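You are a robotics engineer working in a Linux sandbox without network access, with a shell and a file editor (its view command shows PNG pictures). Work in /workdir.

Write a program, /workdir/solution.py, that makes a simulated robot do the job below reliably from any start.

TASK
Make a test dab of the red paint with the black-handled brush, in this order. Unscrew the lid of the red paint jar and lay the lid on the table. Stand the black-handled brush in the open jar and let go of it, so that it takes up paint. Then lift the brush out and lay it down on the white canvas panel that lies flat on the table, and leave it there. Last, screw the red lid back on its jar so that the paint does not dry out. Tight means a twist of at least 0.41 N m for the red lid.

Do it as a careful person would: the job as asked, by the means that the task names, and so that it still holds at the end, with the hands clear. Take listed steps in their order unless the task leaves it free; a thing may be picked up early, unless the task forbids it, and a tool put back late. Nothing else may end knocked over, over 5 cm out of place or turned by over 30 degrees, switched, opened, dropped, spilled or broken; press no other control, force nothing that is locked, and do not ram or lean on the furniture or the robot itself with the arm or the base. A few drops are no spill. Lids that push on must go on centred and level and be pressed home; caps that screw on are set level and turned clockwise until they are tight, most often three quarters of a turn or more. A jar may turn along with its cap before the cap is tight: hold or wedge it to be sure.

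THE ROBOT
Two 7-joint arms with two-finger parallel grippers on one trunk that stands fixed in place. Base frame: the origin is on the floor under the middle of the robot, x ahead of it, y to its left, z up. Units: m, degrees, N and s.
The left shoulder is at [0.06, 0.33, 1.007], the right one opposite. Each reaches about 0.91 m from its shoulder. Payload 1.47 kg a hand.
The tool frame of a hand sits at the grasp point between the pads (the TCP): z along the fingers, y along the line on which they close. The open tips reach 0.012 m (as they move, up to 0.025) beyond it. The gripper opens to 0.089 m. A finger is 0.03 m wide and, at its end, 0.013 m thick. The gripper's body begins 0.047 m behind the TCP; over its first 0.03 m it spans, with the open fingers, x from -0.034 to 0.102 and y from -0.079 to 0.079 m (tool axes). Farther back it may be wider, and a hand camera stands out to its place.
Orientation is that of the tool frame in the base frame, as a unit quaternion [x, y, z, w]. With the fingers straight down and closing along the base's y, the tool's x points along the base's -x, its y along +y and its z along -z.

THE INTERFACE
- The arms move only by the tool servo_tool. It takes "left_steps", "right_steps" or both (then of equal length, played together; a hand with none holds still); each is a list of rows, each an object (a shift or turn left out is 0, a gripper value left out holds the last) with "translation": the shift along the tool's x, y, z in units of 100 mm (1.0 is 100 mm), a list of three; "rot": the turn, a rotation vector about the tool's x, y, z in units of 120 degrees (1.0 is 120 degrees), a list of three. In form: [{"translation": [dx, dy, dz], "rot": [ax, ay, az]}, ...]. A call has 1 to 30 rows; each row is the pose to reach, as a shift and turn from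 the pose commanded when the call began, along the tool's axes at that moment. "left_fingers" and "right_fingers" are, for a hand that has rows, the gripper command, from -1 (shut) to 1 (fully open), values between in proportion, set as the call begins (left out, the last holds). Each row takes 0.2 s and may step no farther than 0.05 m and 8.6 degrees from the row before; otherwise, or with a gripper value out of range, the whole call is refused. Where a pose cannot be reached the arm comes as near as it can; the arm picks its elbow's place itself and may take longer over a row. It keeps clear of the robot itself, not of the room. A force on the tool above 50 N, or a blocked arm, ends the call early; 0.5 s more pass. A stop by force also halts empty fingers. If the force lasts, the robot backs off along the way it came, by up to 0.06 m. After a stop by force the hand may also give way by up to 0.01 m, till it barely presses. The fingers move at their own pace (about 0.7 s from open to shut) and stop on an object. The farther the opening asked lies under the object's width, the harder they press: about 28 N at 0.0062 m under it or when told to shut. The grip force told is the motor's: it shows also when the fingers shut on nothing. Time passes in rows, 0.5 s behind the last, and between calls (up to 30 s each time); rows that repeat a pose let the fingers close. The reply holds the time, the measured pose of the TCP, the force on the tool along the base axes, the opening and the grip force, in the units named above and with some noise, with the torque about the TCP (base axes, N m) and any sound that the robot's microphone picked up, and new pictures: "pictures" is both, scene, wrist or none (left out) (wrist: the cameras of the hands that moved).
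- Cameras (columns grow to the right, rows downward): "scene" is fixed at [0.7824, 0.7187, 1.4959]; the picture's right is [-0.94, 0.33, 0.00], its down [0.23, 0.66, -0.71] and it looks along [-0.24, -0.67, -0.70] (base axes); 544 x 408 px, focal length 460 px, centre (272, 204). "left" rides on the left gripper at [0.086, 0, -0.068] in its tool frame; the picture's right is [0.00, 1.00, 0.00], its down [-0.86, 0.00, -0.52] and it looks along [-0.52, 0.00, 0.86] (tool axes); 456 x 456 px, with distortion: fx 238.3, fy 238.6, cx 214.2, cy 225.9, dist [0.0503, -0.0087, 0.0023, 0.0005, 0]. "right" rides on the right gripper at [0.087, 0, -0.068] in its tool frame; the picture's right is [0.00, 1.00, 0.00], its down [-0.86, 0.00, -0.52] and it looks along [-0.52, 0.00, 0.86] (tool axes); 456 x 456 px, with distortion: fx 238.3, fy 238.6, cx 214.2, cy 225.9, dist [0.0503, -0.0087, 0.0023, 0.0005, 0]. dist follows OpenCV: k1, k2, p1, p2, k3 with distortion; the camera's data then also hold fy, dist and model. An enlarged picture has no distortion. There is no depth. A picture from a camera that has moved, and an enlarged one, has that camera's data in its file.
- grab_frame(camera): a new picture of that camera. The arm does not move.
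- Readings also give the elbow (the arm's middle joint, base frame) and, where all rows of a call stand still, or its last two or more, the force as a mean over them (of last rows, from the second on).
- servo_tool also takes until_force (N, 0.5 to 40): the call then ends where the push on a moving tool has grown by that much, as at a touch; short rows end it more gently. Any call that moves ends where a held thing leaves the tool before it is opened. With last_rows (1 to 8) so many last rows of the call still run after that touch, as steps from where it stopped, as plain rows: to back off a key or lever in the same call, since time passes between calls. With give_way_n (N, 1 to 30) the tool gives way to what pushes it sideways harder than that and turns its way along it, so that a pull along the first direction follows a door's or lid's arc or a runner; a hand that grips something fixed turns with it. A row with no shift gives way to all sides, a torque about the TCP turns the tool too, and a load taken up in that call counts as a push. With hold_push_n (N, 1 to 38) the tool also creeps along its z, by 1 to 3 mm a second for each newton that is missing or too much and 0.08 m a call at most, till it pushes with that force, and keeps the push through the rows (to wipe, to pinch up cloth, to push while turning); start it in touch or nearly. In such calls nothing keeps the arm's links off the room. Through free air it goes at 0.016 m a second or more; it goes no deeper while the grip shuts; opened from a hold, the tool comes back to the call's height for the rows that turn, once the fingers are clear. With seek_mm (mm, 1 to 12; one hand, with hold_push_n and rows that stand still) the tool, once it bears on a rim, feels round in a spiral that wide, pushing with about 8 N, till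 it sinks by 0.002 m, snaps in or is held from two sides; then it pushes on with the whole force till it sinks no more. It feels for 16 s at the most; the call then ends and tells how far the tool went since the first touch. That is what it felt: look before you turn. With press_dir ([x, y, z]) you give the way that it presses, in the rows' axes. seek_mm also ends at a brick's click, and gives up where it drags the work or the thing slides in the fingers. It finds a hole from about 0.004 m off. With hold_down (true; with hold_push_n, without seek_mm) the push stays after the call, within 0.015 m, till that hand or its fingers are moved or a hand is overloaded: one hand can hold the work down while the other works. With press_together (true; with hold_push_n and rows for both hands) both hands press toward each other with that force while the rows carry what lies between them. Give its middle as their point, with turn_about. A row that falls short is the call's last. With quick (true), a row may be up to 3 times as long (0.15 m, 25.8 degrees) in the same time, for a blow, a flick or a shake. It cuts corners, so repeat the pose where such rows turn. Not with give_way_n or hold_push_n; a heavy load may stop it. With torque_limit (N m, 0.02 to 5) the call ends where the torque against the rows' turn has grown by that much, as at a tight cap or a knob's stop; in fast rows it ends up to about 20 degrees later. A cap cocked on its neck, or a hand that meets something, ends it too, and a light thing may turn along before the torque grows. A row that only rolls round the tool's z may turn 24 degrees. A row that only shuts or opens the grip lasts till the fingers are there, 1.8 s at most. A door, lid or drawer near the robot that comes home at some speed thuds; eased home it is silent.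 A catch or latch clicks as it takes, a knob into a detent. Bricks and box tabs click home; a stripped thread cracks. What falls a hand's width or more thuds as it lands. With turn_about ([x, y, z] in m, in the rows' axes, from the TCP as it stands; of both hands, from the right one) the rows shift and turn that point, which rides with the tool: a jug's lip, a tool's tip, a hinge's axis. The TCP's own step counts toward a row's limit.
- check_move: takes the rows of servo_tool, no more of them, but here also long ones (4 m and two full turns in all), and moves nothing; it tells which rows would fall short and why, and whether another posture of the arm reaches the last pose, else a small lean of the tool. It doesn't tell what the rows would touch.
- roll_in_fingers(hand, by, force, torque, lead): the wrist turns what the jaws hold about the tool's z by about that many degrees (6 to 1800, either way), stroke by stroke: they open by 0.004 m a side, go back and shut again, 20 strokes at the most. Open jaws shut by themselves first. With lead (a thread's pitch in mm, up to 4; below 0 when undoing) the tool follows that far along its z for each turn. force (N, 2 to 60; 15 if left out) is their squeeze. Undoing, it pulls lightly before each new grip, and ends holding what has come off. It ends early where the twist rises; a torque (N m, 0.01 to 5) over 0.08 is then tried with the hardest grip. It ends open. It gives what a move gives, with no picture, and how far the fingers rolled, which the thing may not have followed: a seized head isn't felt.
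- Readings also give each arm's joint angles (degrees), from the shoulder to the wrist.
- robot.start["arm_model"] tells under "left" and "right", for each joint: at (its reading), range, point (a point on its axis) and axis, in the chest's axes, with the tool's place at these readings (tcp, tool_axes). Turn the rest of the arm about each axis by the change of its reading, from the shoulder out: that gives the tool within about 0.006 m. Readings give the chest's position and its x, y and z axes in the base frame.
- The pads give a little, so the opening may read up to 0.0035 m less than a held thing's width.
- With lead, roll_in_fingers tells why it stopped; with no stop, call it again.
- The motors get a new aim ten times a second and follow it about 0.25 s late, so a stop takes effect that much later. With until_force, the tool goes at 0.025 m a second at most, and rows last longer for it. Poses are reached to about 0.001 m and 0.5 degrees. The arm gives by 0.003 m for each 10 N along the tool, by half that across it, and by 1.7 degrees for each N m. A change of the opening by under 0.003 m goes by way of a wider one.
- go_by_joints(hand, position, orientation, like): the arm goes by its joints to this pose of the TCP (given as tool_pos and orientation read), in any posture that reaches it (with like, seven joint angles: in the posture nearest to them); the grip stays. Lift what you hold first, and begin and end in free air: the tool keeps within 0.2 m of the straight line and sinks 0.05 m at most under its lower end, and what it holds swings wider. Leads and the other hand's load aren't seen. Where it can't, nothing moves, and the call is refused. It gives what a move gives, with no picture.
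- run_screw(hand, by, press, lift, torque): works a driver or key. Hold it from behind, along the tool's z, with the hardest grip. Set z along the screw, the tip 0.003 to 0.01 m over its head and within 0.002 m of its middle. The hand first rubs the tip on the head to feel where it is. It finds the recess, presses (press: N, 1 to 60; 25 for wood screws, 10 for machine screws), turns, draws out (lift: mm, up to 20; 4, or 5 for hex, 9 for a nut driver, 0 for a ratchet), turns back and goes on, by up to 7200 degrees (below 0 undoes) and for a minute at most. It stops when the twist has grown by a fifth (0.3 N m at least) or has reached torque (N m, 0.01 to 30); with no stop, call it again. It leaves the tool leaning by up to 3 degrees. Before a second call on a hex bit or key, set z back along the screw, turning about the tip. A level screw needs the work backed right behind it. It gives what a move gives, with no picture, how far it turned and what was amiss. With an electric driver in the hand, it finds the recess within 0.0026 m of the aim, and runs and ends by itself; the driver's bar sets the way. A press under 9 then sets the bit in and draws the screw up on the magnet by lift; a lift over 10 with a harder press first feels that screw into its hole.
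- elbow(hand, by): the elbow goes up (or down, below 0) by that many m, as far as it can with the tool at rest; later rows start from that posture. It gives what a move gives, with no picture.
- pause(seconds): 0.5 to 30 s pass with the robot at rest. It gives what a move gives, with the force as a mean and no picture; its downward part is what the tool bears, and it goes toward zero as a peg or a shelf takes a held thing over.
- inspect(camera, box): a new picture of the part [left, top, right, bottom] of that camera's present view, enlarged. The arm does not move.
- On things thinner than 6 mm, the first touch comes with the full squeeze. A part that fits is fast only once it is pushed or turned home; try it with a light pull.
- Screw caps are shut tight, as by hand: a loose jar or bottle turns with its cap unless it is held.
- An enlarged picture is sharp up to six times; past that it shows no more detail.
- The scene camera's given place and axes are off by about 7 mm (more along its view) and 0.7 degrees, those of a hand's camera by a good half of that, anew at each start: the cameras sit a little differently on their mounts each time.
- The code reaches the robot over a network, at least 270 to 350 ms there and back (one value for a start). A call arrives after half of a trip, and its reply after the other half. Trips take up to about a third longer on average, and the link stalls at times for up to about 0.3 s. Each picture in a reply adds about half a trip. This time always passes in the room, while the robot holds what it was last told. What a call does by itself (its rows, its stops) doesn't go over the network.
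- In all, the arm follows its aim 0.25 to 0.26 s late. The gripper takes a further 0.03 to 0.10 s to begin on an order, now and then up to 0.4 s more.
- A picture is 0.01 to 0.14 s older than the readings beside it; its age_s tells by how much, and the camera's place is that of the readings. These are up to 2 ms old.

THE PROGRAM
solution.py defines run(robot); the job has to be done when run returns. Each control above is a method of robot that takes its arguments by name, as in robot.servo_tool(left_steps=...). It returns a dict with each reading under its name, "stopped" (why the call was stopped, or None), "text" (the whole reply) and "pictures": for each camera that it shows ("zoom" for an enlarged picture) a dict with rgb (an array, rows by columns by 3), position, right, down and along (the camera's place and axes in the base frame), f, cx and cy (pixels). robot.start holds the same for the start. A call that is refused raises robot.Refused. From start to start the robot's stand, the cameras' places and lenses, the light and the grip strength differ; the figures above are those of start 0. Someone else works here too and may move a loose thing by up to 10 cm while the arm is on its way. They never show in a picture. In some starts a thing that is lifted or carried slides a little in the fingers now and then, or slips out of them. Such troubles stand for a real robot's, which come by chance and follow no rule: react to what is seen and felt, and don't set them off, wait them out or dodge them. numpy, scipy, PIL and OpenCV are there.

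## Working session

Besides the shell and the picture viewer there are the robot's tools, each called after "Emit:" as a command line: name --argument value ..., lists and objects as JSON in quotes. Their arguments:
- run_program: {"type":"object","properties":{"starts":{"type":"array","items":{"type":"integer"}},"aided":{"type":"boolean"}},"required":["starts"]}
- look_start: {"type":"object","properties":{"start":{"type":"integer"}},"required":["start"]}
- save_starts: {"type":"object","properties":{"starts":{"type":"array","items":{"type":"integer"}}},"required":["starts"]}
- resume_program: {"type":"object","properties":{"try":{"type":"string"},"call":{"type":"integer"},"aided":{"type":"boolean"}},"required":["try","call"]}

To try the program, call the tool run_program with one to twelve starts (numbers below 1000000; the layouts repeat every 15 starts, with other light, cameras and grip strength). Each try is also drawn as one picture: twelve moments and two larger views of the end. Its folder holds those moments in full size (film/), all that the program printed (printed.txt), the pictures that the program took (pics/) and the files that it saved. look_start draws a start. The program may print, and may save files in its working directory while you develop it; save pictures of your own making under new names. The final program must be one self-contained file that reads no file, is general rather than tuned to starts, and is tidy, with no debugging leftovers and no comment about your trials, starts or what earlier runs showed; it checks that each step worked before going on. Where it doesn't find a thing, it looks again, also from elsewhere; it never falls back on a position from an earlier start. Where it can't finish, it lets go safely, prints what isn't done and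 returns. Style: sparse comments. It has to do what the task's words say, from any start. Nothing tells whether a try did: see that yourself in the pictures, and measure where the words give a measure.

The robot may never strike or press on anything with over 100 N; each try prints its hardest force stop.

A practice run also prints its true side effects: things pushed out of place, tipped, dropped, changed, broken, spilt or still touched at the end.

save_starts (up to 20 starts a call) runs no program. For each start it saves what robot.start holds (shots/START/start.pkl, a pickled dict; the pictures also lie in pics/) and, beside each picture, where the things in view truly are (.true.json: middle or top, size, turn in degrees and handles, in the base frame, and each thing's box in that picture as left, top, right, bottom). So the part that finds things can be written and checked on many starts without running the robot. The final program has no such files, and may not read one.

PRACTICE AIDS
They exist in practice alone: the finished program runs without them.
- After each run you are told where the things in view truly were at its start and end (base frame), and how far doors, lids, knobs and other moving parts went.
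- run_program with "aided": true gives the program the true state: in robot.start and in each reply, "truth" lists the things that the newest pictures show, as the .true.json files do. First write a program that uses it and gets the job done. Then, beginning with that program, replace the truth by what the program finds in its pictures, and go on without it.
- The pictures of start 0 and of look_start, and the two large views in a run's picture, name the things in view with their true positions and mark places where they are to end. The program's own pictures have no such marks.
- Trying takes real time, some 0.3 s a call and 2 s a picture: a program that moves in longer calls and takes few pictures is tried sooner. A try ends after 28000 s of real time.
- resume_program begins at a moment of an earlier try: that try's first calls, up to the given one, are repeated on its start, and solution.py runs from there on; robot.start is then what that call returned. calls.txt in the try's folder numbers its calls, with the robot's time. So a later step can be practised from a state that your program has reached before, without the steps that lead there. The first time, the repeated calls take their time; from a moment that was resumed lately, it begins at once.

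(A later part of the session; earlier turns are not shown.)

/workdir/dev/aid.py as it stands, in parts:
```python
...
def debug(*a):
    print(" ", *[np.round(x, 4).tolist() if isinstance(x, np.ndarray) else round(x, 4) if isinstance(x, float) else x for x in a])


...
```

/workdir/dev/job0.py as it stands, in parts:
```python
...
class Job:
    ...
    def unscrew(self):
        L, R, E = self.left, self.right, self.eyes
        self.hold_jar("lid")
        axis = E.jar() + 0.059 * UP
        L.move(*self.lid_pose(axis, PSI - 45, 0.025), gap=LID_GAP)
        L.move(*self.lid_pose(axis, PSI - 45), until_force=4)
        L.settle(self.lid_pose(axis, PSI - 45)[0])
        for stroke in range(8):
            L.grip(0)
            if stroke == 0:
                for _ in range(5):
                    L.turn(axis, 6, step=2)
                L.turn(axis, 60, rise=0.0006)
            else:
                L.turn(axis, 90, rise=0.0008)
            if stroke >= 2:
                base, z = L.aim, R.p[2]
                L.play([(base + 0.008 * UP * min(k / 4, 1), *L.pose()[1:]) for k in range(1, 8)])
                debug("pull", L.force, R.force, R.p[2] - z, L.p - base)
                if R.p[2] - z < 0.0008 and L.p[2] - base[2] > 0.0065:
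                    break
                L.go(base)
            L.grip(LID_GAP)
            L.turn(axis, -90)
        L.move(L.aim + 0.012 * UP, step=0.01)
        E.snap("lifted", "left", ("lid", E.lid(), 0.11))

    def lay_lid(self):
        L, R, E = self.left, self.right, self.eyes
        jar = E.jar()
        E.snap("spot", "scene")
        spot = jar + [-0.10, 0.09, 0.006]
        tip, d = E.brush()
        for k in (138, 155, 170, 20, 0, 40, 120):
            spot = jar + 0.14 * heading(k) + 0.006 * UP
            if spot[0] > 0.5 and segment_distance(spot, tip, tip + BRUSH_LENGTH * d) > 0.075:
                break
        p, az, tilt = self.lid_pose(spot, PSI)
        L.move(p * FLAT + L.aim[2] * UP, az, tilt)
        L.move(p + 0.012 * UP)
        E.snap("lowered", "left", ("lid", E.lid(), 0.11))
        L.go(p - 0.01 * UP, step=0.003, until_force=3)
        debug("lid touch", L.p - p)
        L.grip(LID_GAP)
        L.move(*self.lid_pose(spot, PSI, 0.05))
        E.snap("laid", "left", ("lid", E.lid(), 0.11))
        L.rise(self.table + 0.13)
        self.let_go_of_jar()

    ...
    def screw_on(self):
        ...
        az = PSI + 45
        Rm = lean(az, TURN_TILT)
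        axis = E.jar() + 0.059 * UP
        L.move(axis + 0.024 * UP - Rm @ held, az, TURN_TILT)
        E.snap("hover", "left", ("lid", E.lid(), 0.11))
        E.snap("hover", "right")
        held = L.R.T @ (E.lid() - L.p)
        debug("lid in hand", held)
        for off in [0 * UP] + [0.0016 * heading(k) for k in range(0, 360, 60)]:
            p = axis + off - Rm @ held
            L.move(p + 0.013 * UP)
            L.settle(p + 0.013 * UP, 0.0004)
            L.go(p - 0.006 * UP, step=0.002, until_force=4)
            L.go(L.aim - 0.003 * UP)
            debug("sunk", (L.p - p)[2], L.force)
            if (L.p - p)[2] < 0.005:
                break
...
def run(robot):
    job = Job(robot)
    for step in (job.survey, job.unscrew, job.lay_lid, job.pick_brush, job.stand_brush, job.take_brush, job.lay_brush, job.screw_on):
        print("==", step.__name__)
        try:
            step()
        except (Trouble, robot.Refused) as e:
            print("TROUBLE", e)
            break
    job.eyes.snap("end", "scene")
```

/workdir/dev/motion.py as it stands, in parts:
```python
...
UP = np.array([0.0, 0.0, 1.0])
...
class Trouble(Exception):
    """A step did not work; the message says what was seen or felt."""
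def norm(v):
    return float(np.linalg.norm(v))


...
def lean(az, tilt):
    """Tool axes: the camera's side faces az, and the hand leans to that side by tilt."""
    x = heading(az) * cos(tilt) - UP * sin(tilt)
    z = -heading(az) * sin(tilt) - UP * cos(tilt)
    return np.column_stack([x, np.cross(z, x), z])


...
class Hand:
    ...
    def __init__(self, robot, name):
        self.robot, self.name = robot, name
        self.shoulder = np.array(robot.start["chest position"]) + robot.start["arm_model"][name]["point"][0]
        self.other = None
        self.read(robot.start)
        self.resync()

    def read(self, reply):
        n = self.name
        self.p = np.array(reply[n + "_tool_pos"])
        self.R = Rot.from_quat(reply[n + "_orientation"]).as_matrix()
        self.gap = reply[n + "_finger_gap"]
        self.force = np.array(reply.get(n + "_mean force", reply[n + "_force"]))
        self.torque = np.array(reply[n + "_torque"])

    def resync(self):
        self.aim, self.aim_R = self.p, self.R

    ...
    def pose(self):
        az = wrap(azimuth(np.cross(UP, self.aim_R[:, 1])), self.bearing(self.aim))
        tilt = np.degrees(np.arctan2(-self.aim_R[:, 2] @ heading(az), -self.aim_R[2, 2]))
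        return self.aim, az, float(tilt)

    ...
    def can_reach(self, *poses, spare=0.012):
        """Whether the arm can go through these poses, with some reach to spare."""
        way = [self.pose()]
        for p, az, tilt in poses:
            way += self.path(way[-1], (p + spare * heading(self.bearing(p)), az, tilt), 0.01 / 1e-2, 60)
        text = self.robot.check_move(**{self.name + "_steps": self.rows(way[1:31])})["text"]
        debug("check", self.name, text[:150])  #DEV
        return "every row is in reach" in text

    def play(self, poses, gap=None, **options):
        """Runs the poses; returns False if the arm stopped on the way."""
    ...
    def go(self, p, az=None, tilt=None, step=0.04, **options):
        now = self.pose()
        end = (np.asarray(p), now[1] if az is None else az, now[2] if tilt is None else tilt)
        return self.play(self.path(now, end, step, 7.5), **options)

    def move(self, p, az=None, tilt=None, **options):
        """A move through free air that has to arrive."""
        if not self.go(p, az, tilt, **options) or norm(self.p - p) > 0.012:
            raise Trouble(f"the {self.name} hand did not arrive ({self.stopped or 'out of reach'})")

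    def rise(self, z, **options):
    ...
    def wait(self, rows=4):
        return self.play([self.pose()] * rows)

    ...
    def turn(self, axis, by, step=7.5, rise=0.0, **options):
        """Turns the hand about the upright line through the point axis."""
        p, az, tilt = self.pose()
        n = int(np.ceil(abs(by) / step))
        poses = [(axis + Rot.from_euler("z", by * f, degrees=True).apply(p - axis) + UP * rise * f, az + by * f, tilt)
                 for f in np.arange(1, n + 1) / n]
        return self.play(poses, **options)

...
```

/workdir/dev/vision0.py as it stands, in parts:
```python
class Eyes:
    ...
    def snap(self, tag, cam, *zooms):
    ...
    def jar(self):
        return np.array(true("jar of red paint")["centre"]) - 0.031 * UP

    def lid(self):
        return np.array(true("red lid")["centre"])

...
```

```bash
cd /workdir && grep -n "==" runs/012_start0/printed.txt; awk '/== screw_on/{f=1} f' runs/012_start0/printed.txt | cut -c1-150 | head -75; awk '/== unscrew/{f=1} /== lay_lid/{f=0} f' runs/012_start0/printed.txt | cut -c1-130 | grep -v "T red" | head -50
```

```text
5:== survey
9:== unscrew
66:== lay_lid
81:== pick_brush
92:== stand_brush
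110:== take_brush
127:== lay_brush
142:== screw_on
== screw_on
[198.3] l [0.6269, 0.0715, 0.8904] az=75,-10 gap=0.089 g=0.1 F=[0.2, -0.2, -0.4] Tz=0.0 q=[61, 45, -48, 80, 24, 69, 88]  
[201.2] l [0.6487, 0.1492, 0.8768] az=75,10 gap=0.089 g=0.0 F=[0.4, -0.7, 0.3] Tz=0.04 q=[43, 40, -40, 85, 38, 68, 68]  
[205.9] r [0.6116, 0.0128, 0.95] az=75,-71 gap=0.0888 g=0.0 F=[0.1, -0.1, -0.2] Tz=-0.02 q=[33, 24, -17, 111, 102, 58, -130]  
[208.2] r [0.6258, 0.0716, 0.7999] az=75,-71 gap=0.0888 g=0.1 F=[-0.6, 0.4, 0.2] Tz=-0.02 q=[34, 47, -13, 98, 116, 59, -142]  
[210.4] r [0.6277, 0.0699, 0.7806] az=75,-71 gap=0.0888 g=0.1 F=[0.2, 1.3, 0.7] Tz=0.06 q=[33, 50, -12, 97, 117, 60, -143]  
[214.0] r [0.6441, 0.1401, 0.7791] az=75,-71 gap=0.0888 g=0.1 F=[-0.3, -0.1, 0.3] Tz=0.0 q=[37, 57, -10, 83, 118, 53, -138]  
[215.1] r [0.6468, 0.1377, 0.7805] az=75,-71 gap=0.0888 g=0.1 F=[-1.2, -0.3, -0.8] Tz=0.01 q=[37, 57, -10, 83, 118, 53, -138]  
[216.2] r [0.6457, 0.138, 0.7805] az=75,-71 gap=0.0888 g=0.0 F=[0.1, -0.1, 0.4] Tz=-0.03 q=[37, 57, -10, 83, 118, 53, -138]  
[218.2] r [0.6452, 0.1376, 0.7803] az=75,-71 gap=0.0531 g=27.4 F=[0.0, -0.0, -0.1] Tz=-0.01 q=[37, 57, -10, 84, 118, 53, -138]  
[221.3] l [0.5455, 0.2444, 0.8712] az=75,10 gap=0.0759 g=0.1 F=[0.3, 0.8, -0.2] Tz=0.03 q=[53, 18, -50, 118, 30, 56, 61]  
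[222.6] l [0.5459, 0.2474, 0.8121] az=75,10 gap=0.0759 g=0.0 F=[0.3, -0.1, 0.3] Tz=0.01 q=[50, 26, -47, 119, 38, 51, 54]  
[224.8] l [0.5466, 0.2475, 0.7792] az=75,10 gap=0.0759 g=0.0 F=[0.3, 1.0, 0.4] Tz=-0.01 q=[47, 30, -43, 119, 43, 48, 51]  
[227.0] l [0.5458, 0.2462, 0.7694] az=75,10 gap=0.0759 g=0.1 F=[-0.1, 0.0, 1.3] Tz=-0.03 q=[46, 31, -42, 119, 44, 47, 50] row 7 (left hand): the force
  table touch [0.0001, 0.0004, -0.0028]
[228.2] l [0.5454, 0.2464, 0.7741] az=75,10 gap=0.0759 g=0.1 F=[0.3, -0.2, 0.2] Tz=-0.03 q=[47, 31, -42, 120, 44, 47, 50]  
[230.4] l [0.5456, 0.2464, 0.7741] az=75,10 gap=0.057 g=27.0 F=[0.4, -0.1, -0.0] Tz=0.02 q=[47, 31, -42, 119, 43, 47, 50]  
[233.6] l [0.5449, 0.2461, 0.8553] az=75,10 gap=0.057 g=27.8 F=[-0.5, -0.3, -0.2] Tz=0.0 q=[52, 20, -49, 118, 32, 54, 60]  
      T red lid [0.544, 0.242, 0.838] -135.0 0
  lid in hand [-0.0009, 0.0002, 0.0188]
[237.1] l [0.6458, 0.1525, 0.8533] az=120,10 gap=0.057 g=27.7 F=[0.3, 0.9, -0.4] Tz=0.01 q=[54, 40, -49, 96, 45, 56, 108]  
      T red lid [0.648, 0.149, 0.835] -90.0 0
  lid in hand [-0.0003, -0.0007, 0.0187]
[239.8] l [0.6461, 0.1516, 0.8426] az=120,10 gap=0.057 g=27.6 F=[-0.6, 0.3, 0.1] Tz=-0.02 q=[53, 41, -48, 97, 46, 55, 107]  
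      T red lid [0.648, 0.148, 0.825] -90.0 0
[240.8] l [0.6462, 0.1515, 0.8403] az=120,10 gap=0.057 g=27.6 F=[-0.6, -0.2, -0.1] Tz=0.03 q=[53, 41, -48, 97, 46, 55, 107]  
      T red lid [0.648, 0.148, 0.822] -90.0 0
[241.9] l [0.6472, 0.1512, 0.8392] az=120,10 gap=0.057 g=28.0 F=[-0.2, 0.4, -0.4] Tz=0.01 q=[53, 41, -48, 96, 46, 55, 107]  
[242.9] l [0.6472, 0.1513, 0.8394] az=120,10 gap=0.057 g=28.0 F=[0.1, 0.2, 0.1] Tz=0.0 q=[53, 41, -48, 96, 46, 55, 107]  
[244.7] l [0.648, 0.1517, 0.836] az=120,10 gap=0.057 g=27.9 F=[0.9, -0.3, 1.8] Tz=-0.01 q=[52, 42, -47, 96, 46, 54, 107] row 5 (left hand): the force 
      T red lid [0.65, 0.148, 0.818] -90.0 0
[245.8] l [0.6475, 0.1519, 0.8359] az=120,10 gap=0.057 g=27.7 F=[-0.5, 0.2, 2.5] Tz=0.01 q=[53, 41, -47, 96, 47, 54, 107]  
  sunk 0.0086 [-0.5, 0.2, 2.5]
[246.9] l [0.648, 0.1516, 0.8403] az=120,10 gap=0.057 g=28.3 F=[0.4, 0.1, -0.1] Tz=-0.03 q=[53, 41, -47, 96, 46, 55, 107]  
      T red lid [0.65, 0.148, 0.822] -90.0 0
[248.0] l [0.648, 0.1517, 0.8402] az=120,10 gap=0.057 g=28.0 F=[0.3, -0.1, -0.2] Tz=-0.01 q=[53, 41, -47, 96, 46, 55, 107]  
[249.1] l [0.648, 0.1517, 0.8401] az=120,10 gap=0.057 g=28.3 F=[0.6, 0.1, -0.5] Tz=-0.02 q=[53, 41, -47, 96, 46, 55, 107]  
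[250.1] l [0.649, 0.1512, 0.8411] az=120,10 gap=0.057 g=27.7 F=[-0.5, -0.3, 0.0] Tz=0.02 q=[52, 41, -47, 96, 46, 55, 107]  
[252.1] l [0.6499, 0.1516, 0.836] az=120,10 gap=0.057 g=27.8 F=[-1.1, 0.1, 0.4] Tz=0.02 q=[52, 42, -47, 96, 46, 55, 107] row 5 (left hand): the force 
      T red lid [0.652, 0.148, 0.818] -90.0 0
[253.1] l [0.6494, 0.1513, 0.8358] az=120,10 gap=0.057 g=27.9 F=[0.0, -0.1, 2.5] Tz=-0.03 q=[52, 42, -47, 96, 46, 54, 107]  
  sunk 0.0085 [0.0, -0.1, 2.5]
[254.2] l [0.6458, 0.1522, 0.8398] az=120,10 gap=0.057 g=27.7 F=[0.1, 0.1, -0.8] Tz=0.02 q=[53, 41, -47, 97, 46, 54, 107]  
      T red lid [0.648, 0.149, 0.822] -90.0 0
[255.3] l [0.6477, 0.1528, 0.8408] az=120,10 gap=0.057 g=27.8 F=[0.9, -0.2, -0.9] Tz=-0.01 q=[52, 41, -47, 96, 46, 55, 107]  
      T red lid [0.65, 0.149, 0.823] -90.0 0
[256.4] l [0.6476, 0.1528, 0.8407] az=120,10 gap=0.057 g=27.4 F=[0.0, 0.0, 0.3] Tz=0.01 q=[52, 41, -47, 96, 46, 55, 107]  
[258.4] l [0.6488, 0.1526, 0.8358] az=120,10 gap=0.057 g=27.6 F=[-0.1, 0.2, -0.3] Tz=-0.01 q=[52, 41, -47, 96, 46, 54, 107] row 6 (left hand): the for
      T red lid [0.651, 0.149, 0.818] -90.0 0
[259.4] l [0.6488, 0.1527, 0.8356] az=120,10 gap=0.057 g=28.2 F=[-1.3, 1.1, 5.7] Tz=-0.05 q=[52, 41, -47, 96, 46, 54, 107]  
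  sunk 0.0083 [-1.3, 1.1, 5.7]
[260.5] l [0.6453, 0.1537, 0.8399] az=120,10 gap=0.057 g=27.7 F=[0.6, -1.3, -0.3] Tz=0.02 q=[53, 40, -47, 97, 46, 54, 107]  
      T red lid [0.647, 0.15, 0.822] -90.0 0
[261.6] l [0.6461, 0.1519, 0.8411] az=120,10 gap=0.057 g=27.5 F=[-0.2, -0.1, -0.5] Tz=-0.01 q=[53, 41, -47, 97, 46, 54, 107]  
      T red lid [0.648, 0.149, 0.823] -90.0 0
[262.6] l [0.6461, 0.152, 0.8411] az=120,10 gap=0.057 g=28.6 F=[-1.0, 1.0, 0.3] Tz=-0.03 q=[53, 41, -47, 97, 46, 54, 107]  
[263.6] l [0.646, 0.1538, 0.8393] az=120,10 gap=0.057 g=27.8 F=[0.9, 0.4, 0.6] Tz=0.03 q=[52, 41, -47, 97, 46, 54, 107]  
      T red lid [0.648, 0.15, 0.821] -90.0 0
[265.2] l [0.6463, 0.154, 0.836] az=120,10 gap=0.057 g=27.4 F=[0.6, -0.1, -0.2] Tz=0.0 q=[52, 41, -47, 97, 46, 54, 107] row 4 (left hand): the force o
      T red lid [0.648, 0.151, 0.818] -90.0 0
[266.4] l [0.6466, 0.1535, 0.8358] az=120,10 gap=0.057 g=27.4 F=[-0.4, 0.9, 5.0] Tz=-0.04 q=[52, 41, -46, 97, 46, 54, 107]  
  sunk 0.0085 [-0.4, 0.9, 5.0]
[267.5] l [0.6464, 0.1509, 0.8403] az=120,10 gap=0.057 g=27.3 F=[-0.1, 1.2, 0.4] Tz=0.0 q=[52, 41, -47, 97, 46, 54, 108]  
      T red lid [0.648, 0.148, 0.822] -90.0 0
[268.5] l [0.6454, 0.1508, 0.8401] az=120,10 gap=0.057 g=27.9 F=[0.0, -0.1, 0.0] Tz=-0.02 q=[53, 40, -47, 97, 46, 54, 108]  
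[269.7] l [0.6458, 0.1521, 0.84] az=120,10 gap=0.057 g=28.1 F=[0.2, 0.2, -0.9] Tz=-0.02 q=[52, 40, -47, 97, 46, 54, 107]  
[270.8] l [0.6449, 0.1522, 0.8401] az=120,10 gap=0.057 g=27.7 F=[1.3, -0.2, 0.2] Tz=0.06 q=[53, 40, -47, 97, 46, 54, 107]  
[272.8] l [0.6443, 0.1514, 0.8359] az=120,10 gap=0.057 g=27.4 F=[0.3, 0.3, 1.1] Tz=0.03 q=[53, 40, -47, 98, 46, 53, 107] row 6 (left hand): the force 
      T red lid [0.646, 0.148, 0.818] -90.0 0
[273.9] l [0.6444, 0.1508, 0.8362] az=120,10 gap=0.057 g=28.3 F=[0.3, -0.2, 3.7] Tz=-0.04 q=[52, 41, -46, 97, 46, 54, 107]  
  sunk 0.0089 [0.3, -0.2, 3.7]
[275.0] l [0.645, 0.1492, 0.8405] az=120,10 gap=0.057 g=28.2 F=[0.6, -0.4, -0.5] Tz=0.02 q=[52, 41, -46, 96, 45, 55, 108]  
      T red lid [0.647, 0.146, 0.822] -90.0 1
[276.1] l [0.6465, 0.1502, 0.8401] az=120,10 gap=0.057 g=28.1 F=[-0.4, 0.1, 0.1] Tz=-0.01 q=[52, 41, -46, 96, 45, 55, 108]  
[277.1] l [0.6463, 0.1502, 0.8401] az=120,10 gap=0.057 g=28.0 F=[0.4, 0.2, -0.4] Tz=0.0 q=[52, 41, -46, 96, 45, 55, 108]  
== unscrew
[16.5] r [0.6143, 0.014, 0.9511] az=75,-71 gap=0.0886 g=0.1 F=[0.6, -1.2, 0.3] Tz=0.04 q=[34, 24, -18, 110, 103, 59, -129]  
[18.8] r [0.6294, 0.0742, 0.8006] az=75,-71 gap=0.0886 g=0.1 F=[1.0, 0.6, 0.6] Tz=-0.01 q=[34, 48, -12, 97, 116, 58, -142]  
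[21.0] r [0.63, 0.0739, 0.781] az=75,-71 gap=0.0886 g=0.1 F=[0.3, 0.1, 0.8] Tz=-0.01 q=[33, 50, -12, 96, 117, 59, -143]  
[24.7] r [0.6496, 0.1442, 0.7825] az=75,-71 gap=0.0886 g=0.1 F=[-0.2, 0.0, 0.2] Tz=0.0 q=[38, 58, -12, 82, 118, 53, -136]  
[25.8] r [0.6465, 0.1392, 0.7802] az=75,-71 gap=0.0886 g=0.1 F=[0.2, -0.8, 0.3] Tz=0.05 q=[38, 57, -12, 83, 119, 53, -138]  
[26.9] r [0.6469, 0.1381, 0.7795] az=75,-71 gap=0.0886 g=0.1 F=[0.0, -0.2, 0.2] Tz=0.03 q=[38, 57, -12, 83, 119, 53, -138]  
[27.9] r [0.6458, 0.1389, 0.7807] az=75,-71 gap=0.0886 g=0.0 F=[0.3, -0.6, 0.1] Tz=0.01 q=[38, 57, -12, 83, 119, 53, -138]  
[29.9] r [0.6458, 0.1386, 0.7803] az=75,-71 gap=0.0544 g=27.8 F=[-0.2, 0.0, 0.1] Tz=-0.01 q=[38, 57, -12, 83, 119, 53, -138]  
[33.5] l [0.6518, 0.1507, 0.85] az=30,10 gap=0.0721 g=0.0 F=[0.7, -0.5, -0.1] Tz=0.02 q=[17, 42, -4, 76, 10, 70, 40]  
[35.4] l [0.653, 0.1503, 0.8255] az=30,10 gap=0.0721 g=0.3 F=[-0.4, -0.2, -0.7] Tz=0.01 q=[17, 43, -4, 77, 10, 67, 40]  
[36.5] l [0.6523, 0.1521, 0.8258] az=30,10 gap=0.0721 g=0.0 F=[-0.2, -0.8, -1.1] Tz=0.0 q=[17, 43, -4, 78, 10, 67, 40]  
[37.5] l [0.6498, 0.1518, 0.8243] az=30,10 gap=0.0721 g=0.0 F=[-0.4, 0.1, -0.3] Tz=-0.01 q=[17, 43, -4, 78, 10, 66, 40]  
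[38.6] l [0.6515, 0.1512, 0.8246] az=30,10 gap=0.0721 g=0.0 F=[-0.5, -0.3, -0.1] Tz=-0.02 q=[17, 43, -4, 78, 10, 67, 40]  
[40.5] l [0.6515, 0.1516, 0.8248] az=30,10 gap=0.0576 g=27.8 F=[-0.1, 0.2, 0.4] Tz=0.03 q=[17, 43, -4, 78, 10, 67, 40]  
[42.0] l [0.6508, 0.151, 0.8247] az=36,10 gap=0.0576 g=28.0 F=[-0.5, -1.4, 0.3] Tz=-0.38 q=[17, 42, -4, 79, 12, 66, 44]  
      T jar of red paint [0.648, 0.149, 0.781] -84.0 0
[43.5] l [0.6507, 0.1511, 0.8248] az=42,10 gap=0.0576 g=27.5 F=[-1.3, -2.9, -0.9] Tz=-0.51 q=[18, 42, -5, 80, 13, 65, 48]  
      T jar of red paint [0.648, 0.149, 0.781] -79.0 0
[45.7] l [0.6503, 0.1515, 0.8249] az=48,10 gap=0.0576 g=27.7 F=[1.1, -1.8, 0.5] Tz=-0.77 q=[18, 41, -6, 81, 14, 64, 53]  
      T jar of red paint [0.648, 0.149, 0.781] -76.0 0
[47.2] l [0.6503, 0.1519, 0.825] az=54,10 gap=0.0576 g=27.4 F=[0.2, -1.7, 0.1] Tz=-0.67 q=[19, 40, -7, 83, 16, 62, 58]  
[48.6] l [0.65, 0.1523, 0.8251] az=60,10 gap=0.0576 g=28.3 F=[1.2, -1.5, -0.9] Tz=-0.45 q=[19, 40, -8, 84, 17, 61, 64]  
[51.2] l [0.6479, 0.1522, 0.8257] az=120,10 gap=0.0576 g=27.7 F=[0.0, -2.1, -0.4] Tz=-0.07 q=[31, 34, -19, 98, 25, 45, 118]  
[53.2] l [0.6476, 0.1526, 0.8252] az=120,10 gap=0.0727 g=0.1 F=[0.2, -0.3, -0.4] Tz=-0.03 q=[31, 34, -19, 99, 25, 44, 118]  
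[56.5] l [0.651, 0.1511, 0.8256] az=30,10 gap=0.0727 g=0.0 F=[0.5, -0.1, -0.9] Tz=0.01 q=[17, 43, -3, 78, 10, 67, 40]  
[58.5] l [0.6512, 0.1508, 0.8261] az=30,10 gap=0.0571 g=27.5 F=[0.2, -0.4, 0.1] Tz=0.01 q=[17, 43, -3, 78, 10, 67, 40]  
[61.8] l [0.6475, 0.1523, 0.8268] az=120,10 gap=0.0571 g=28.4 F=[1.1, -1.5, -0.2] Tz=-0.01 q=[31, 34, -18, 98, 24, 45, 119]  
[63.1] l [0.6475, 0.1523, 0.8267] az=120,10 gap=0.0719 g=0.1 F=[0.5, -0.4, -0.2] Tz=-0.02 q=[30, 34, -18, 98, 24, 45, 119]  
[66.3] l [0.6509, 0.1519, 0.828] az=30,10 gap=0.0719 g=0.0 F=[0.6, 0.6, 0.3] Tz=0.01 q=[16, 42, -2, 78, 9, 67, 40]  
[68.4] l [0.6509, 0.1518, 0.8278] az=30,10 gap=0.0573 g=27.3 F=[1.5, -0.9, 0.8] Tz=0.04 q=[16, 42, -2, 78, 9, 67, 40]  
[71.8] l [0.6473, 0.152, 0.8288] az=120,10 gap=0.0573 g=27.6 F=[1.1, -1.2, 3.0] Tz=-0.05 q=[30, 33, -18, 98, 24, 45, 120]  
[74.1] l [0.6485, 0.152, 0.8331] az=120,10 gap=0.0573 g=28.0 F=[2.2, 0.0, -6.8] Tz=0.01 q=[30, 33, -18, 98, 23, 46, 120]  
      T jar of red paint [0.65, 0.149, 0.785] -77.0 0
  pull [2.19, 0.05, -6.84] [-2.57, -0.26, 5.53] 0.0045 [0.0009, -0.0005, 0.0057]
[75.2] l [0.6484, 0.1516, 0.8285] az=120,10 gap=0.0573 g=27.6 F=[-1.4, -0.8, 0.2] Tz=-0.03 q=[30, 33, -18, 98, 24, 45, 119]  
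      T jar of red paint [0.65, 0.149, 0.781] -77.0 0
[76.5] l [0.6485, 0.1531, 0.8267] az=120,10 gap=0.0725 g=0.1 F=[-0.7, -0.6, 0.8] Tz=-0.01 q=[30, 33, -18, 98, 24, 45, 119]  
[79.8] l [0.6516, 0.1513, 0.8291] az=30,10 gap=0.0725 g=0.0 F=[0.1, 0.4, 0.0] Tz=0.01 q=[16, 43, -2, 77, 9, 67, 40]  
[81.8] l [0.6514, 0.151, 0.8295] az=30,10 gap=0.0573 g=27.4 F=[0.6, -0.2, 1.2] Tz=0.01 q=[16, 42, -2, 78, 9, 67, 40]  
[85.1] l [0.6474, 0.1524, 0.8297] az=120,10 gap=0.0573 g=27.4 F=[0.5, -0.4, 2.2] Tz=-0.01 q=[31, 33, -19, 98, 24, 45, 119]  
[87.4] l [0.648, 0.1527, 0.836] az=120,10 gap=0.0573 g=27.9 F=[0.1, 0.0, 0.2] Tz=0.01 q=[31, 33, -19, 98, 24, 46, 119]  
  pull [0.13, 0.0, 0.19] [0.1, 0.19, 0.74] 0.0 [0.0004, 0.0002, 0.0078]
[88.6] l [0.6484, 0.1522, 0.8484] az=120,10 gap=0.0573 g=28.2 F=[0.1, 0.9, 0.1] Tz=-0.01 q=[31, 32, -20, 97, 23, 48, 120]  
```

View /workdir/runs/012_start0/film.png

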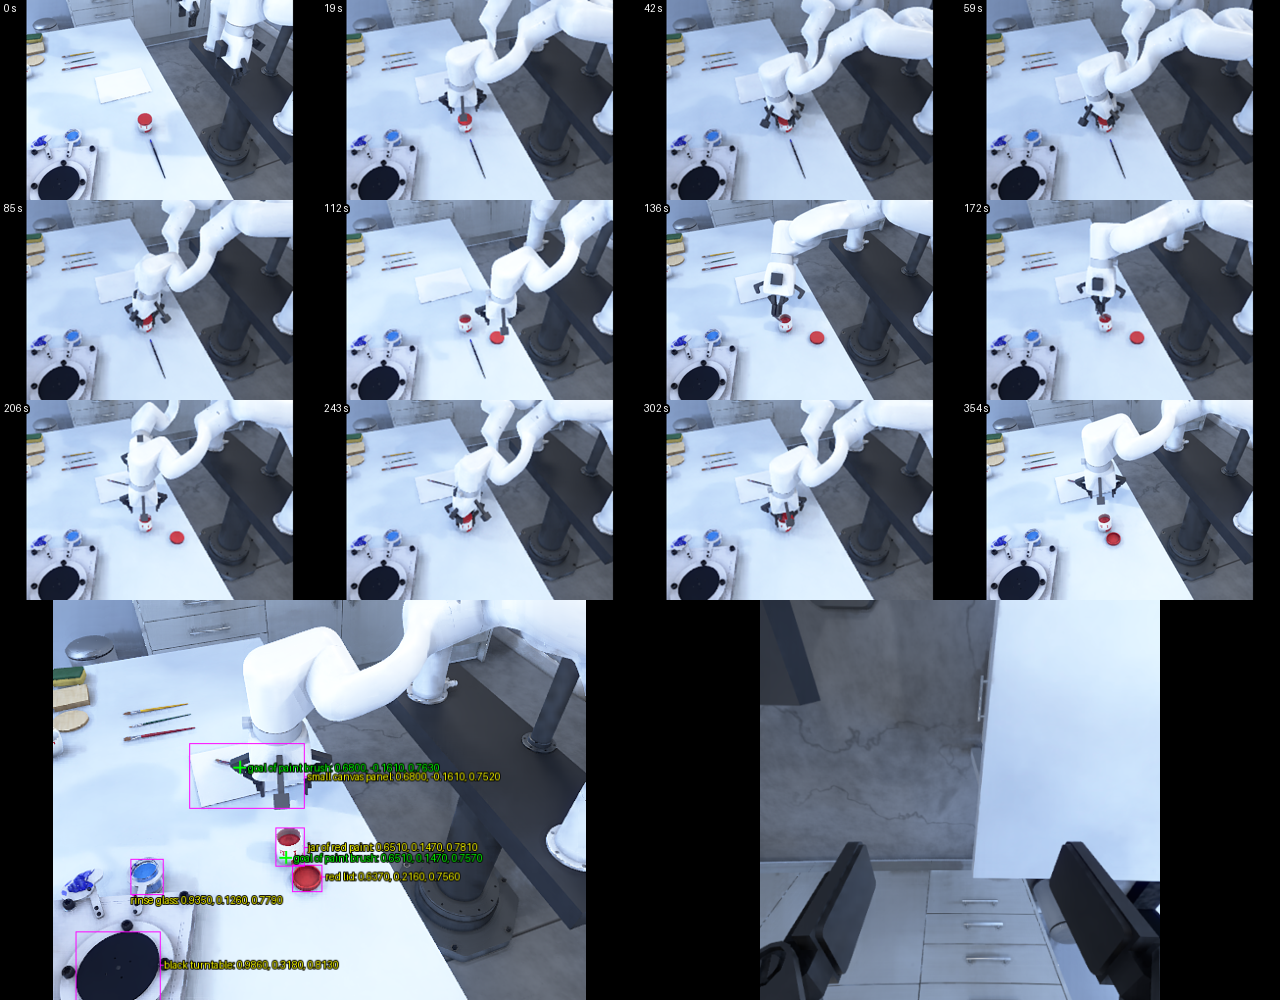

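```bash
cd /workdir && grep -n -E " (237|238|239|240|241|242)\.[0-9] s" runs/012_start0/calls.txt; grep "T jar" runs/012_start0/printed.txt | head -20; python - <<'E'
import re
s=open('dev/motion.py').read()
s=s.replace('''np.array(robot.start["chest position"]) + robot.start["arm_model"][name]["point"][0]''','''np.array(robot.start["chest position"]) + [0.06, 0.33 if name == "left" else -0.33, 0]''')
s=s.replace("0.01 / 1e-2","1.0")
open('dev/motion.py','w').write(s)
E
cat > dev/e11.py <<'E'


def run(robot):
    job = Job(robot)
    L, R, E = job.left, job.right, job.eyes
    assert L.gap > 0.05
    L.wait()
    axis = E.jar() + 0.059 * UP
    debug(axis, E.lid())
    held = L.R.T @ (E.lid() - L.p)
    Rm = lean(120, 10)
    L.go(L.aim, 120, 10)
    for off in ([0.002, 0], [0, 0.003], [-0.003, -0.002], [0.004, 0.002], [0, 0], [0, -0.005]):
        p = axis + np.r_[off, 0] - Rm @ held
        L.move(p + 0.013 * UP, 120, 10)
        L.go(p - 0.006 * UP, step=0.002, until_force=3)
        debug("OFF", off, E.lid(), E.jar())
        L.play([L.pose()] * 3, hold_push_n=8, seek_mm=6, press_dir=(L.aim_R.T @ -UP).tolist())
        debug("sunk", (L.p - p), L.force, E.lid(), E.jar())
        L.move(L.p + 0.012 * UP, step=0.004)
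E
cat dev/motion.py dev/aid.py dev/vision0.py dev/job0.py dev/e11.py > solution.py
```

```text
155:155 237.1 s servo_tool
156:156 237.5 s grab_frame
157:157 238.0 s inspect
158:158 238.6 s grab_frame
159:159 239.8 s servo_tool
160:160 240.8 s servo_tool
161:161 241.9 s servo_tool
162:162 242.9 s servo_tool
      T jar of red paint [0.65, 0.15, 0.781] -90.0 0
      T jar of red paint [0.648, 0.149, 0.781] -84.0 0
      T jar of red paint [0.648, 0.149, 0.781] -79.0 0
      T jar of red paint [0.648, 0.149, 0.781] -76.0 0
      T jar of red paint [0.65, 0.149, 0.785] -77.0 0
      T jar of red paint [0.65, 0.149, 0.781] -77.0 0
      T jar of red paint [0.648, 0.148, 0.781] -77.0 0
      T jar of red paint [0.65, 0.147, 0.781] -77.0 0
      T jar of red paint [0.652, 0.146, 0.781] -78.0 0
      T jar of red paint [0.654, 0.144, 0.781] -78.0 0
      T jar of red paint [0.654, 0.142, 0.781] -78.0 0
      T jar of red paint [0.651, 0.147, 0.781] -78.0 0
```

Emit:
resume_program --try "012_start0" --call 159 --aided true

```text
start 0: the program ran to its end; ended at 314 s after 26 calls; force stops 0; side effects: red jar is still touched; red jar/cap is still touched; picture: runs/013_start0/film.png
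truly, at the start (base frame, m): jar of red paint middle [0.65, 0.15, 0.781], turned -90.0 degrees; paint brush middle [0.65, 0.3, 0.753], turned -90.0 degrees; small canvas panel middle [0.68, -0.16, 0.752], turned -90.0 degrees; red lid middle [0.65, 0.15, 0.809], turned -90.0 degrees
truly, at the end (base frame, m): jar of red paint middle [0.65, 0.153, 0.783], turned -78.0 degrees; paint brush middle [0.68, -0.159, 0.757], turned -39.0 degrees; small canvas panel middle [0.68, -0.16, 0.752], turned -90.0 degrees; red lid middle [0.658, 0.145, 0.823], turned -87.0 degrees; rinse glass middle [0.935, 0.126, 0.779], turned -105.0 degrees; black turntable middle [0.986, 0.318, 0.813], turned to -0.0 degrees (shut 0.0, open 360.0)
truly, parts that move: black turntable turns from 0 (shut) to 360 (open) degrees: -0 at the start, -0 to -0 on the way, -0 at the end
ouch: [-0.0042, 0.0023, -0.0062]']
      T red lid [0.649, 0.153, 0.812] -88.0 1
  sunk [-0.004, 0.0019, 0.003] [-0.83, -0.87, 7.44] [0.649, 0.153, 0.812] [0.649, 0.153, 0.75]
[280.4] l [0.648, 0.1558, 0.8414] az=121,11 gap=0.0572 g=27.7 F=[-0.2, -0.2, -0.2] Tz=0.01 q=[51, 40, -45, 97, 44, 54, 108]  
      T red lid [0.65, 0.153, 0.823] -88.0 1
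[281.5] l [0.6484, 0.1528, 0.84] az=120,10 gap=0.0572 g=27.8 F=[0.2, -0.2, -0.3] Tz=0.01 q=[51, 40, -45, 96, 44, 54, 108]  
      T red lid [0.65, 0.15, 0.822] -89.0 1
[283.2] l [0.6479, 0.1528, 0.8365] az=120,10 gap=0.0572 g=27.6 F=[-1.1, 0.6, 0.3] Tz=0.01 q=[51, 40, -45, 96, 44, 54, 108] row 4 (left hand): the force on the tool changed by as much as was asked; the c 
      T red lid [0.649, 0.15, 0.818] -89.0 1
  OFF [0, 0] [0.649, 0.15, 0.818] [0.649, 0.153, 0.75]
[289.8] l [0.6478, 0.1566, 0.83] az=120,10 gap=0.0572 g=27.8 F=[-0.5, -0.4, 7.2] Tz=-0.01 q=[50, 40, -44, 97, 44, 53, 107] row 3 (left hand): it sank and bears again, or is held from two sides; the comm ['the left tool went since the first touch: [-0.0006, 0.0046, -0.0063]']
      T jar of red paint [0.649, 0.154, 0.781] -78.0 1
      T red lid [0.649, 0.154, 0.812] -89.0 1
  sunk [0.0003, 0.0046, 0.0029] [-0.49, -0.38, 7.22] [0.649, 0.154, 0.812] [0.649, 0.154, 0.75]
[291.5] l [0.6476, 0.1571, 0.8419] az=120,10 gap=0.0572 g=27.6 F=[0.2, 0.1, 0.1] Tz=-0.01 q=[50, 39, -44, 97, 43, 54, 108]  
      T red lid [0.649, 0.154, 0.824] -89.0 1
[292.6] l [0.6469, 0.1455, 0.8395] az=120,10 gap=0.0572 g=27.9 F=[0.4, -0.1, 0.0] Tz=-0.02 q=[51, 40, -44, 96, 43, 53, 109]  
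      T red lid [0.648, 0.143, 0.821] -89.0 0
[294.2] l [0.647, 0.1459, 0.8366] az=120,10 gap=0.0572 g=28.2 F=[0.3, -0.1, -0.6] Tz=0.0 q=[51, 40, -44, 96, 43, 53, 109] row 4 (left hand): the force on the tool changed by as much as was asked; the c 
      T red lid [0.649, 0.143, 0.818] -89.0 0
  OFF [0, -0.005] [0.649, 0.143, 0.818] [0.649, 0.154, 0.75]
[311.7] l [0.657, 0.148, 0.8363] az=120,10 gap=0.0572 g=27.7 F=[0.8, 1.0, 7.9] Tz=-0.02 q=[48, 41, -42, 94, 43, 53, 111]  ['the left tool went since the first touch: [0.0096, 0.0019, -0.0002]']
      T red lid [0.659, 0.145, 0.818] -87.0 0
  sunk [0.0095, 0.001, 0.0092] [0.8, 0.95, 7.9] [0.659, 0.145, 0.818] [0.65, 0.153, 0.75]
[313.5] l [0.6558, 0.1482, 0.841] az=122,10 gap=0.0572 g=27.6 F=[-0.7, 2.1, -3.3] Tz=-0.1 q=[49, 40, -43, 94, 42, 54, 111]  
      T jar of red paint [0.65, 0.153, 0.783] -78.0 0
      T red lid [0.657, 0.145, 0.822] -87.0 1
```

```bash
cd /workdir && cat runs/013_start0/printed.txt | sed -e 's/q=\[[^]]*\]//' | cut -c1-260 | head -62
```

```text
      T jar of red paint [0.649, 0.15, 0.781] -78.0 0
      T paint brush [0.68, -0.159, 0.757] -39.0 1
      T small canvas panel [0.68, -0.16, 0.752] -90.0 0
      T red lid [0.648, 0.15, 0.824] -89.0 1
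[232.8] l [0.6465, 0.152, 0.8421] az=120,10 gap=0.0572 g=28.6 F=[-0.3, -0.2, -0.5] Tz=-0.02   
  [0.649, 0.15, 0.809] [0.648, 0.15, 0.824]
[233.9] l [0.6461, 0.1511, 0.8421] az=120,10 gap=0.0572 g=27.3 F=[-0.4, -0.3, 0.3] Tz=-0.01   
      T red lid [0.647, 0.148, 0.824] -89.0 1
[235.0] l [0.6494, 0.1511, 0.8385] az=120,10 gap=0.0572 g=28.1 F=[1.0, 0.0, 0.1] Tz=0.01   
      T red lid [0.651, 0.148, 0.82] -89.0 1
[236.5] l [0.65, 0.1519, 0.8365] az=120,10 gap=0.0572 g=26.9 F=[-0.9, 0.0, 0.0] Tz=-0.01  row 3 (left hand): the force on the tool changed by as much as was asked; the c 
      T red lid [0.651, 0.149, 0.818] -89.0 1
  OFF [0.002, 0] [0.651, 0.149, 0.818] [0.649, 0.15, 0.75]
[242.7] l [0.647, 0.1539, 0.8298] az=120,10 gap=0.0572 g=27.7 F=[-0.4, -0.3, 7.0] Tz=0.03  row 3 (left hand): it sank and bears again, or is held from two sides; the comm ['the left tool went since the first touch: [-0.0028, 0.002, -0.0064]']
      T red lid [0.649, 0.151, 0.811] -89.0 0
  sunk [-0.0025, 0.0019, 0.0027] [-0.35, -0.32, 6.96] [0.649, 0.151, 0.811] [0.649, 0.151, 0.75]
[244.3] l [0.6469, 0.1542, 0.8423] az=120,11 gap=0.0572 g=27.7 F=[-0.3, 0.4, 0.0] Tz=-0.02   
      T red lid [0.649, 0.151, 0.824] -89.0 0
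[245.5] l [0.6479, 0.1559, 0.8401] az=120,10 gap=0.0572 g=27.7 F=[0.8, 0.4, -0.3] Tz=0.0   
      T red lid [0.649, 0.153, 0.822] -89.0 1
[247.1] l [0.6477, 0.1555, 0.8368] az=120,10 gap=0.0572 g=27.9 F=[0.1, 0.7, 0.6] Tz=-0.03  row 4 (left hand): the force on the tool changed by as much as was asked; the c 
      T red lid [0.649, 0.153, 0.818] -89.0 1
  OFF [0, 0.003] [0.649, 0.153, 0.818] [0.648, 0.151, 0.75]
[253.1] l [0.6466, 0.1534, 0.8301] az=120,10 gap=0.0572 g=27.9 F=[-0.7, 0.5, 7.0] Tz=0.0  row 3 (left hand): it sank and bears again, or is held from two sides; the comm ['the left tool went since the first touch: [-0.0018, -0.0021, -0.0065]']
      T red lid [0.648, 0.151, 0.811] -89.0 0
  sunk [-0.0009, -0.0016, 0.003] [-0.67, 0.47, 7.01] [0.648, 0.151, 0.811] [0.648, 0.151, 0.75]
[254.8] l [0.647, 0.1534, 0.8419] az=120,10 gap=0.0572 g=27.4 F=[0.4, 0.2, 0.2] Tz=-0.02   
      T red lid [0.649, 0.151, 0.824] -89.0 0
[255.8] l [0.6458, 0.1497, 0.8404] az=120,10 gap=0.0572 g=27.6 F=[-0.6, 0.3, -1.8] Tz=0.0   
      T red lid [0.647, 0.147, 0.822] -89.0 0
[257.5] l [0.6467, 0.1507, 0.8366] az=120,10 gap=0.0572 g=27.6 F=[-1.0, -1.0, 1.0] Tz=0.0  row 4 (left hand): the force on the tool changed by as much as was asked; the c 
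      T red lid [0.648, 0.148, 0.818] -89.0 0
  OFF [-0.003, -0.002] [0.648, 0.148, 0.818] [0.648, 0.151, 0.75]
[264.0] l [0.6466, 0.1549, 0.8298] az=120,10 gap=0.0572 g=27.7 F=[-0.2, -0.4, 7.1] Tz=-0.02  row 3 (left hand): it sank and bears again, or is held from two sides; the comm ['the left tool went since the first touch: [0.0001, 0.0042, -0.0065]']
      T jar of red paint [0.648, 0.152, 0.781] -78.0 0
      T red lid [0.648, 0.152, 0.811] -89.0 0
  sunk [0.0021, 0.0049, 0.0027] [-0.15, -0.4, 7.07] [0.648, 0.152, 0.811] [0.648, 0.152, 0.75]
[265.7] l [0.6466, 0.1546, 0.841] az=120,10 gap=0.0572 g=28.0 F=[-0.1, 0.2, 0.0] Tz=0.02   
      T red lid [0.648, 0.152, 0.823] -89.0 0
[266.7] l [0.6506, 0.1538, 0.8391] az=120,10 gap=0.0572 g=28.0 F=[-0.2, -0.5, -0.2] Tz=0.02   
      T red lid [0.652, 0.151, 0.821] -89.0 1
[268.2] l [0.6509, 0.1539, 0.8364] az=120,10 gap=0.0572 g=28.2 F=[-0.7, -0.7, 0.7] Tz=-0.02  row 3 (left hand): the force on the tool changed by as much as was asked; the c 
      T red lid [0.652, 0.151, 0.818] -89.0 1
  OFF [0.004, 0.002] [0.652, 0.151, 0.818] [0.648, 0.152, 0.75]
[278.8] l [0.6475, 0.1559, 0.8301] az=120,10 gap=0.0572 g=27.3 F=[-0.8, -0.9, 7.4] Tz=0.0  row 3 (left hand): it sank and bears again, or is held from two sides; the comm ['the left tool went since the first touch: [-0.0042, 0.0023, -0.0062]']
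      T red lid [0.649, 0.153, 0.812] -88.0 1
  sunk [-0.004, 0.0019, 0.003] [-0.83, -0.87, 7.44] [0.649, 0.153, 0.812] [0.649, 0.153, 0.75]
[280.4] l [0.648, 0.1558, 0.8414] az=121,11 gap=0.0572 g=27.7 F=[-0.2, -0.2, -0.2] Tz=0.01   
      T red lid [0.65, 0.153, 0.823] -88.0 1
[281.5] l [0.6484, 0.1528, 0.84] az=120,10 gap=0.0572 g=27.8 F=[0.2, -0.2, -0.3] Tz=0.01   
      T red lid [0.65, 0.15, 0.822] -89.0 1
[283.2] l [0.6479, 0.1528, 0.8365] az=120,10 gap=0.0572 g=27.6 F=[-1.1, 0.6, 0.3] Tz=0.01  row 4 (left hand): the force on the tool changed by as much as was asked; the c 
      T red lid [0.649, 0.15, 0.818] -89.0 1
  OFF [0, 0] [0.649, 0.15, 0.818] [0.649, 0.153, 0.75]
[289.8] l [0.6478, 0.1566, 0.83] az=120,10 gap=0.0572 g=27.8 F=[-0.5, -0.4, 7.2] Tz=-0.01  row 3 (left hand): it sank and bears again, or is held from two sides; the comm ['the left tool went since the first touch: [-0.0006, 0.0046, -0.0063]']
      T jar of red paint [0.649, 0.154, 0.781] -78.0 1
      T red lid [0.649, 0.154, 0.812] -89.0 1
  sunk [0.0003, 0.0046, 0.0029] [-0.49, -0.38, 7.22] [0.649, 0.154, 0.812] [0.649, 0.154, 0.75]
[291.5] l [0.6476, 0.1571, 0.8419] az=120,10 gap=0.0572 g=27.6 F=[0.2, 0.1, 0.1] Tz=-0.01   
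      T red lid [0.649, 0.154, 0.824] -89.0 1
[292.6] l [0.6469, 0.1455, 0.8395] az=120,10 gap=0.0572 g=27.9 F=[0.4, -0.1, 0.0] Tz=-0.02   
      T red lid [0.648, 0.143, 0.821] -89.0 0
```

```bash
cd /workdir
python - <<'E'
s=open('dev/job0.py').read()
a=s.index("        for off in [0 * UP]"); b=s.index("        for stroke in range(8):\n            if not L.turn(axis, -90")
s=s[:a]+'''        p = axis - Rm @ held
        L.move(p + 0.014 * UP)
        L.go(p - 0.006 * UP, step=0.002, until_force=3)
        if (L.p - p)[2] > 0.005:
            L.play([L.pose()] * 3, hold_push_n=8, seek_mm=6, press_dir=(L.aim_R.T @ -UP).tolist())
        debug("sunk", L.p - p, L.force)
        if (L.p - p)[2] > 0.005:
            raise Trouble("not seated")
        axis = L.p + L.R @ held
        L.go(L.aim - 0.003 * UP)
'''+s[b:]
s=s.replace('''        E.snap("lifted", "left", ("lid", E.lid(), 0.11))''','''        E.snap("lifted", "left", ("lid", E.lid(), 0.11))
        if L.gap < 0.05:
            raise Trouble("lost lid")''')
s=s.replace('''        L.move(p + 0.012 * UP)
        E.snap("lowered"''','''        L.move(p + 0.012 * UP)
        debug("lid in hand", L.R.T @ (E.lid() - L.p))
        E.snap("lowered"''')
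s=s.replace('''    job.eyes.snap("end", "scene")''','''    job.eyes.snap("end", "scene")
    job.eyes.snap("end", "left")''')
open('dev/job0.py','w').write(s)
s=open('dev/motion.py').read()
s=s.replace('''        if not self.go(p, az, tilt, **options) or norm(self.p - p) > 0.012:
            raise Trouble(f"the {self.name} hand did not arrive ({self.stopped or 'out of reach'})")
''','''        _, az_now, tilt_now = self.pose()
        az, tilt = az_now if az is None else az, tilt_now if tilt is None else tilt
        for _ in range(2):
            if not self.go(p, az, tilt, **options):
                break
            if norm(self.p - p) < 0.004:
                return
            self.resync()
        raise Trouble(f"the {self.name} hand did not arrive ({self.stopped or 'out of reach'})")
''')
open('dev/motion.py','w').write(s)
E
cat dev/motion.py dev/aid.py dev/vision0.py dev/job0.py > solution.py; python -c "import solution"
```

```text
(no output)
```

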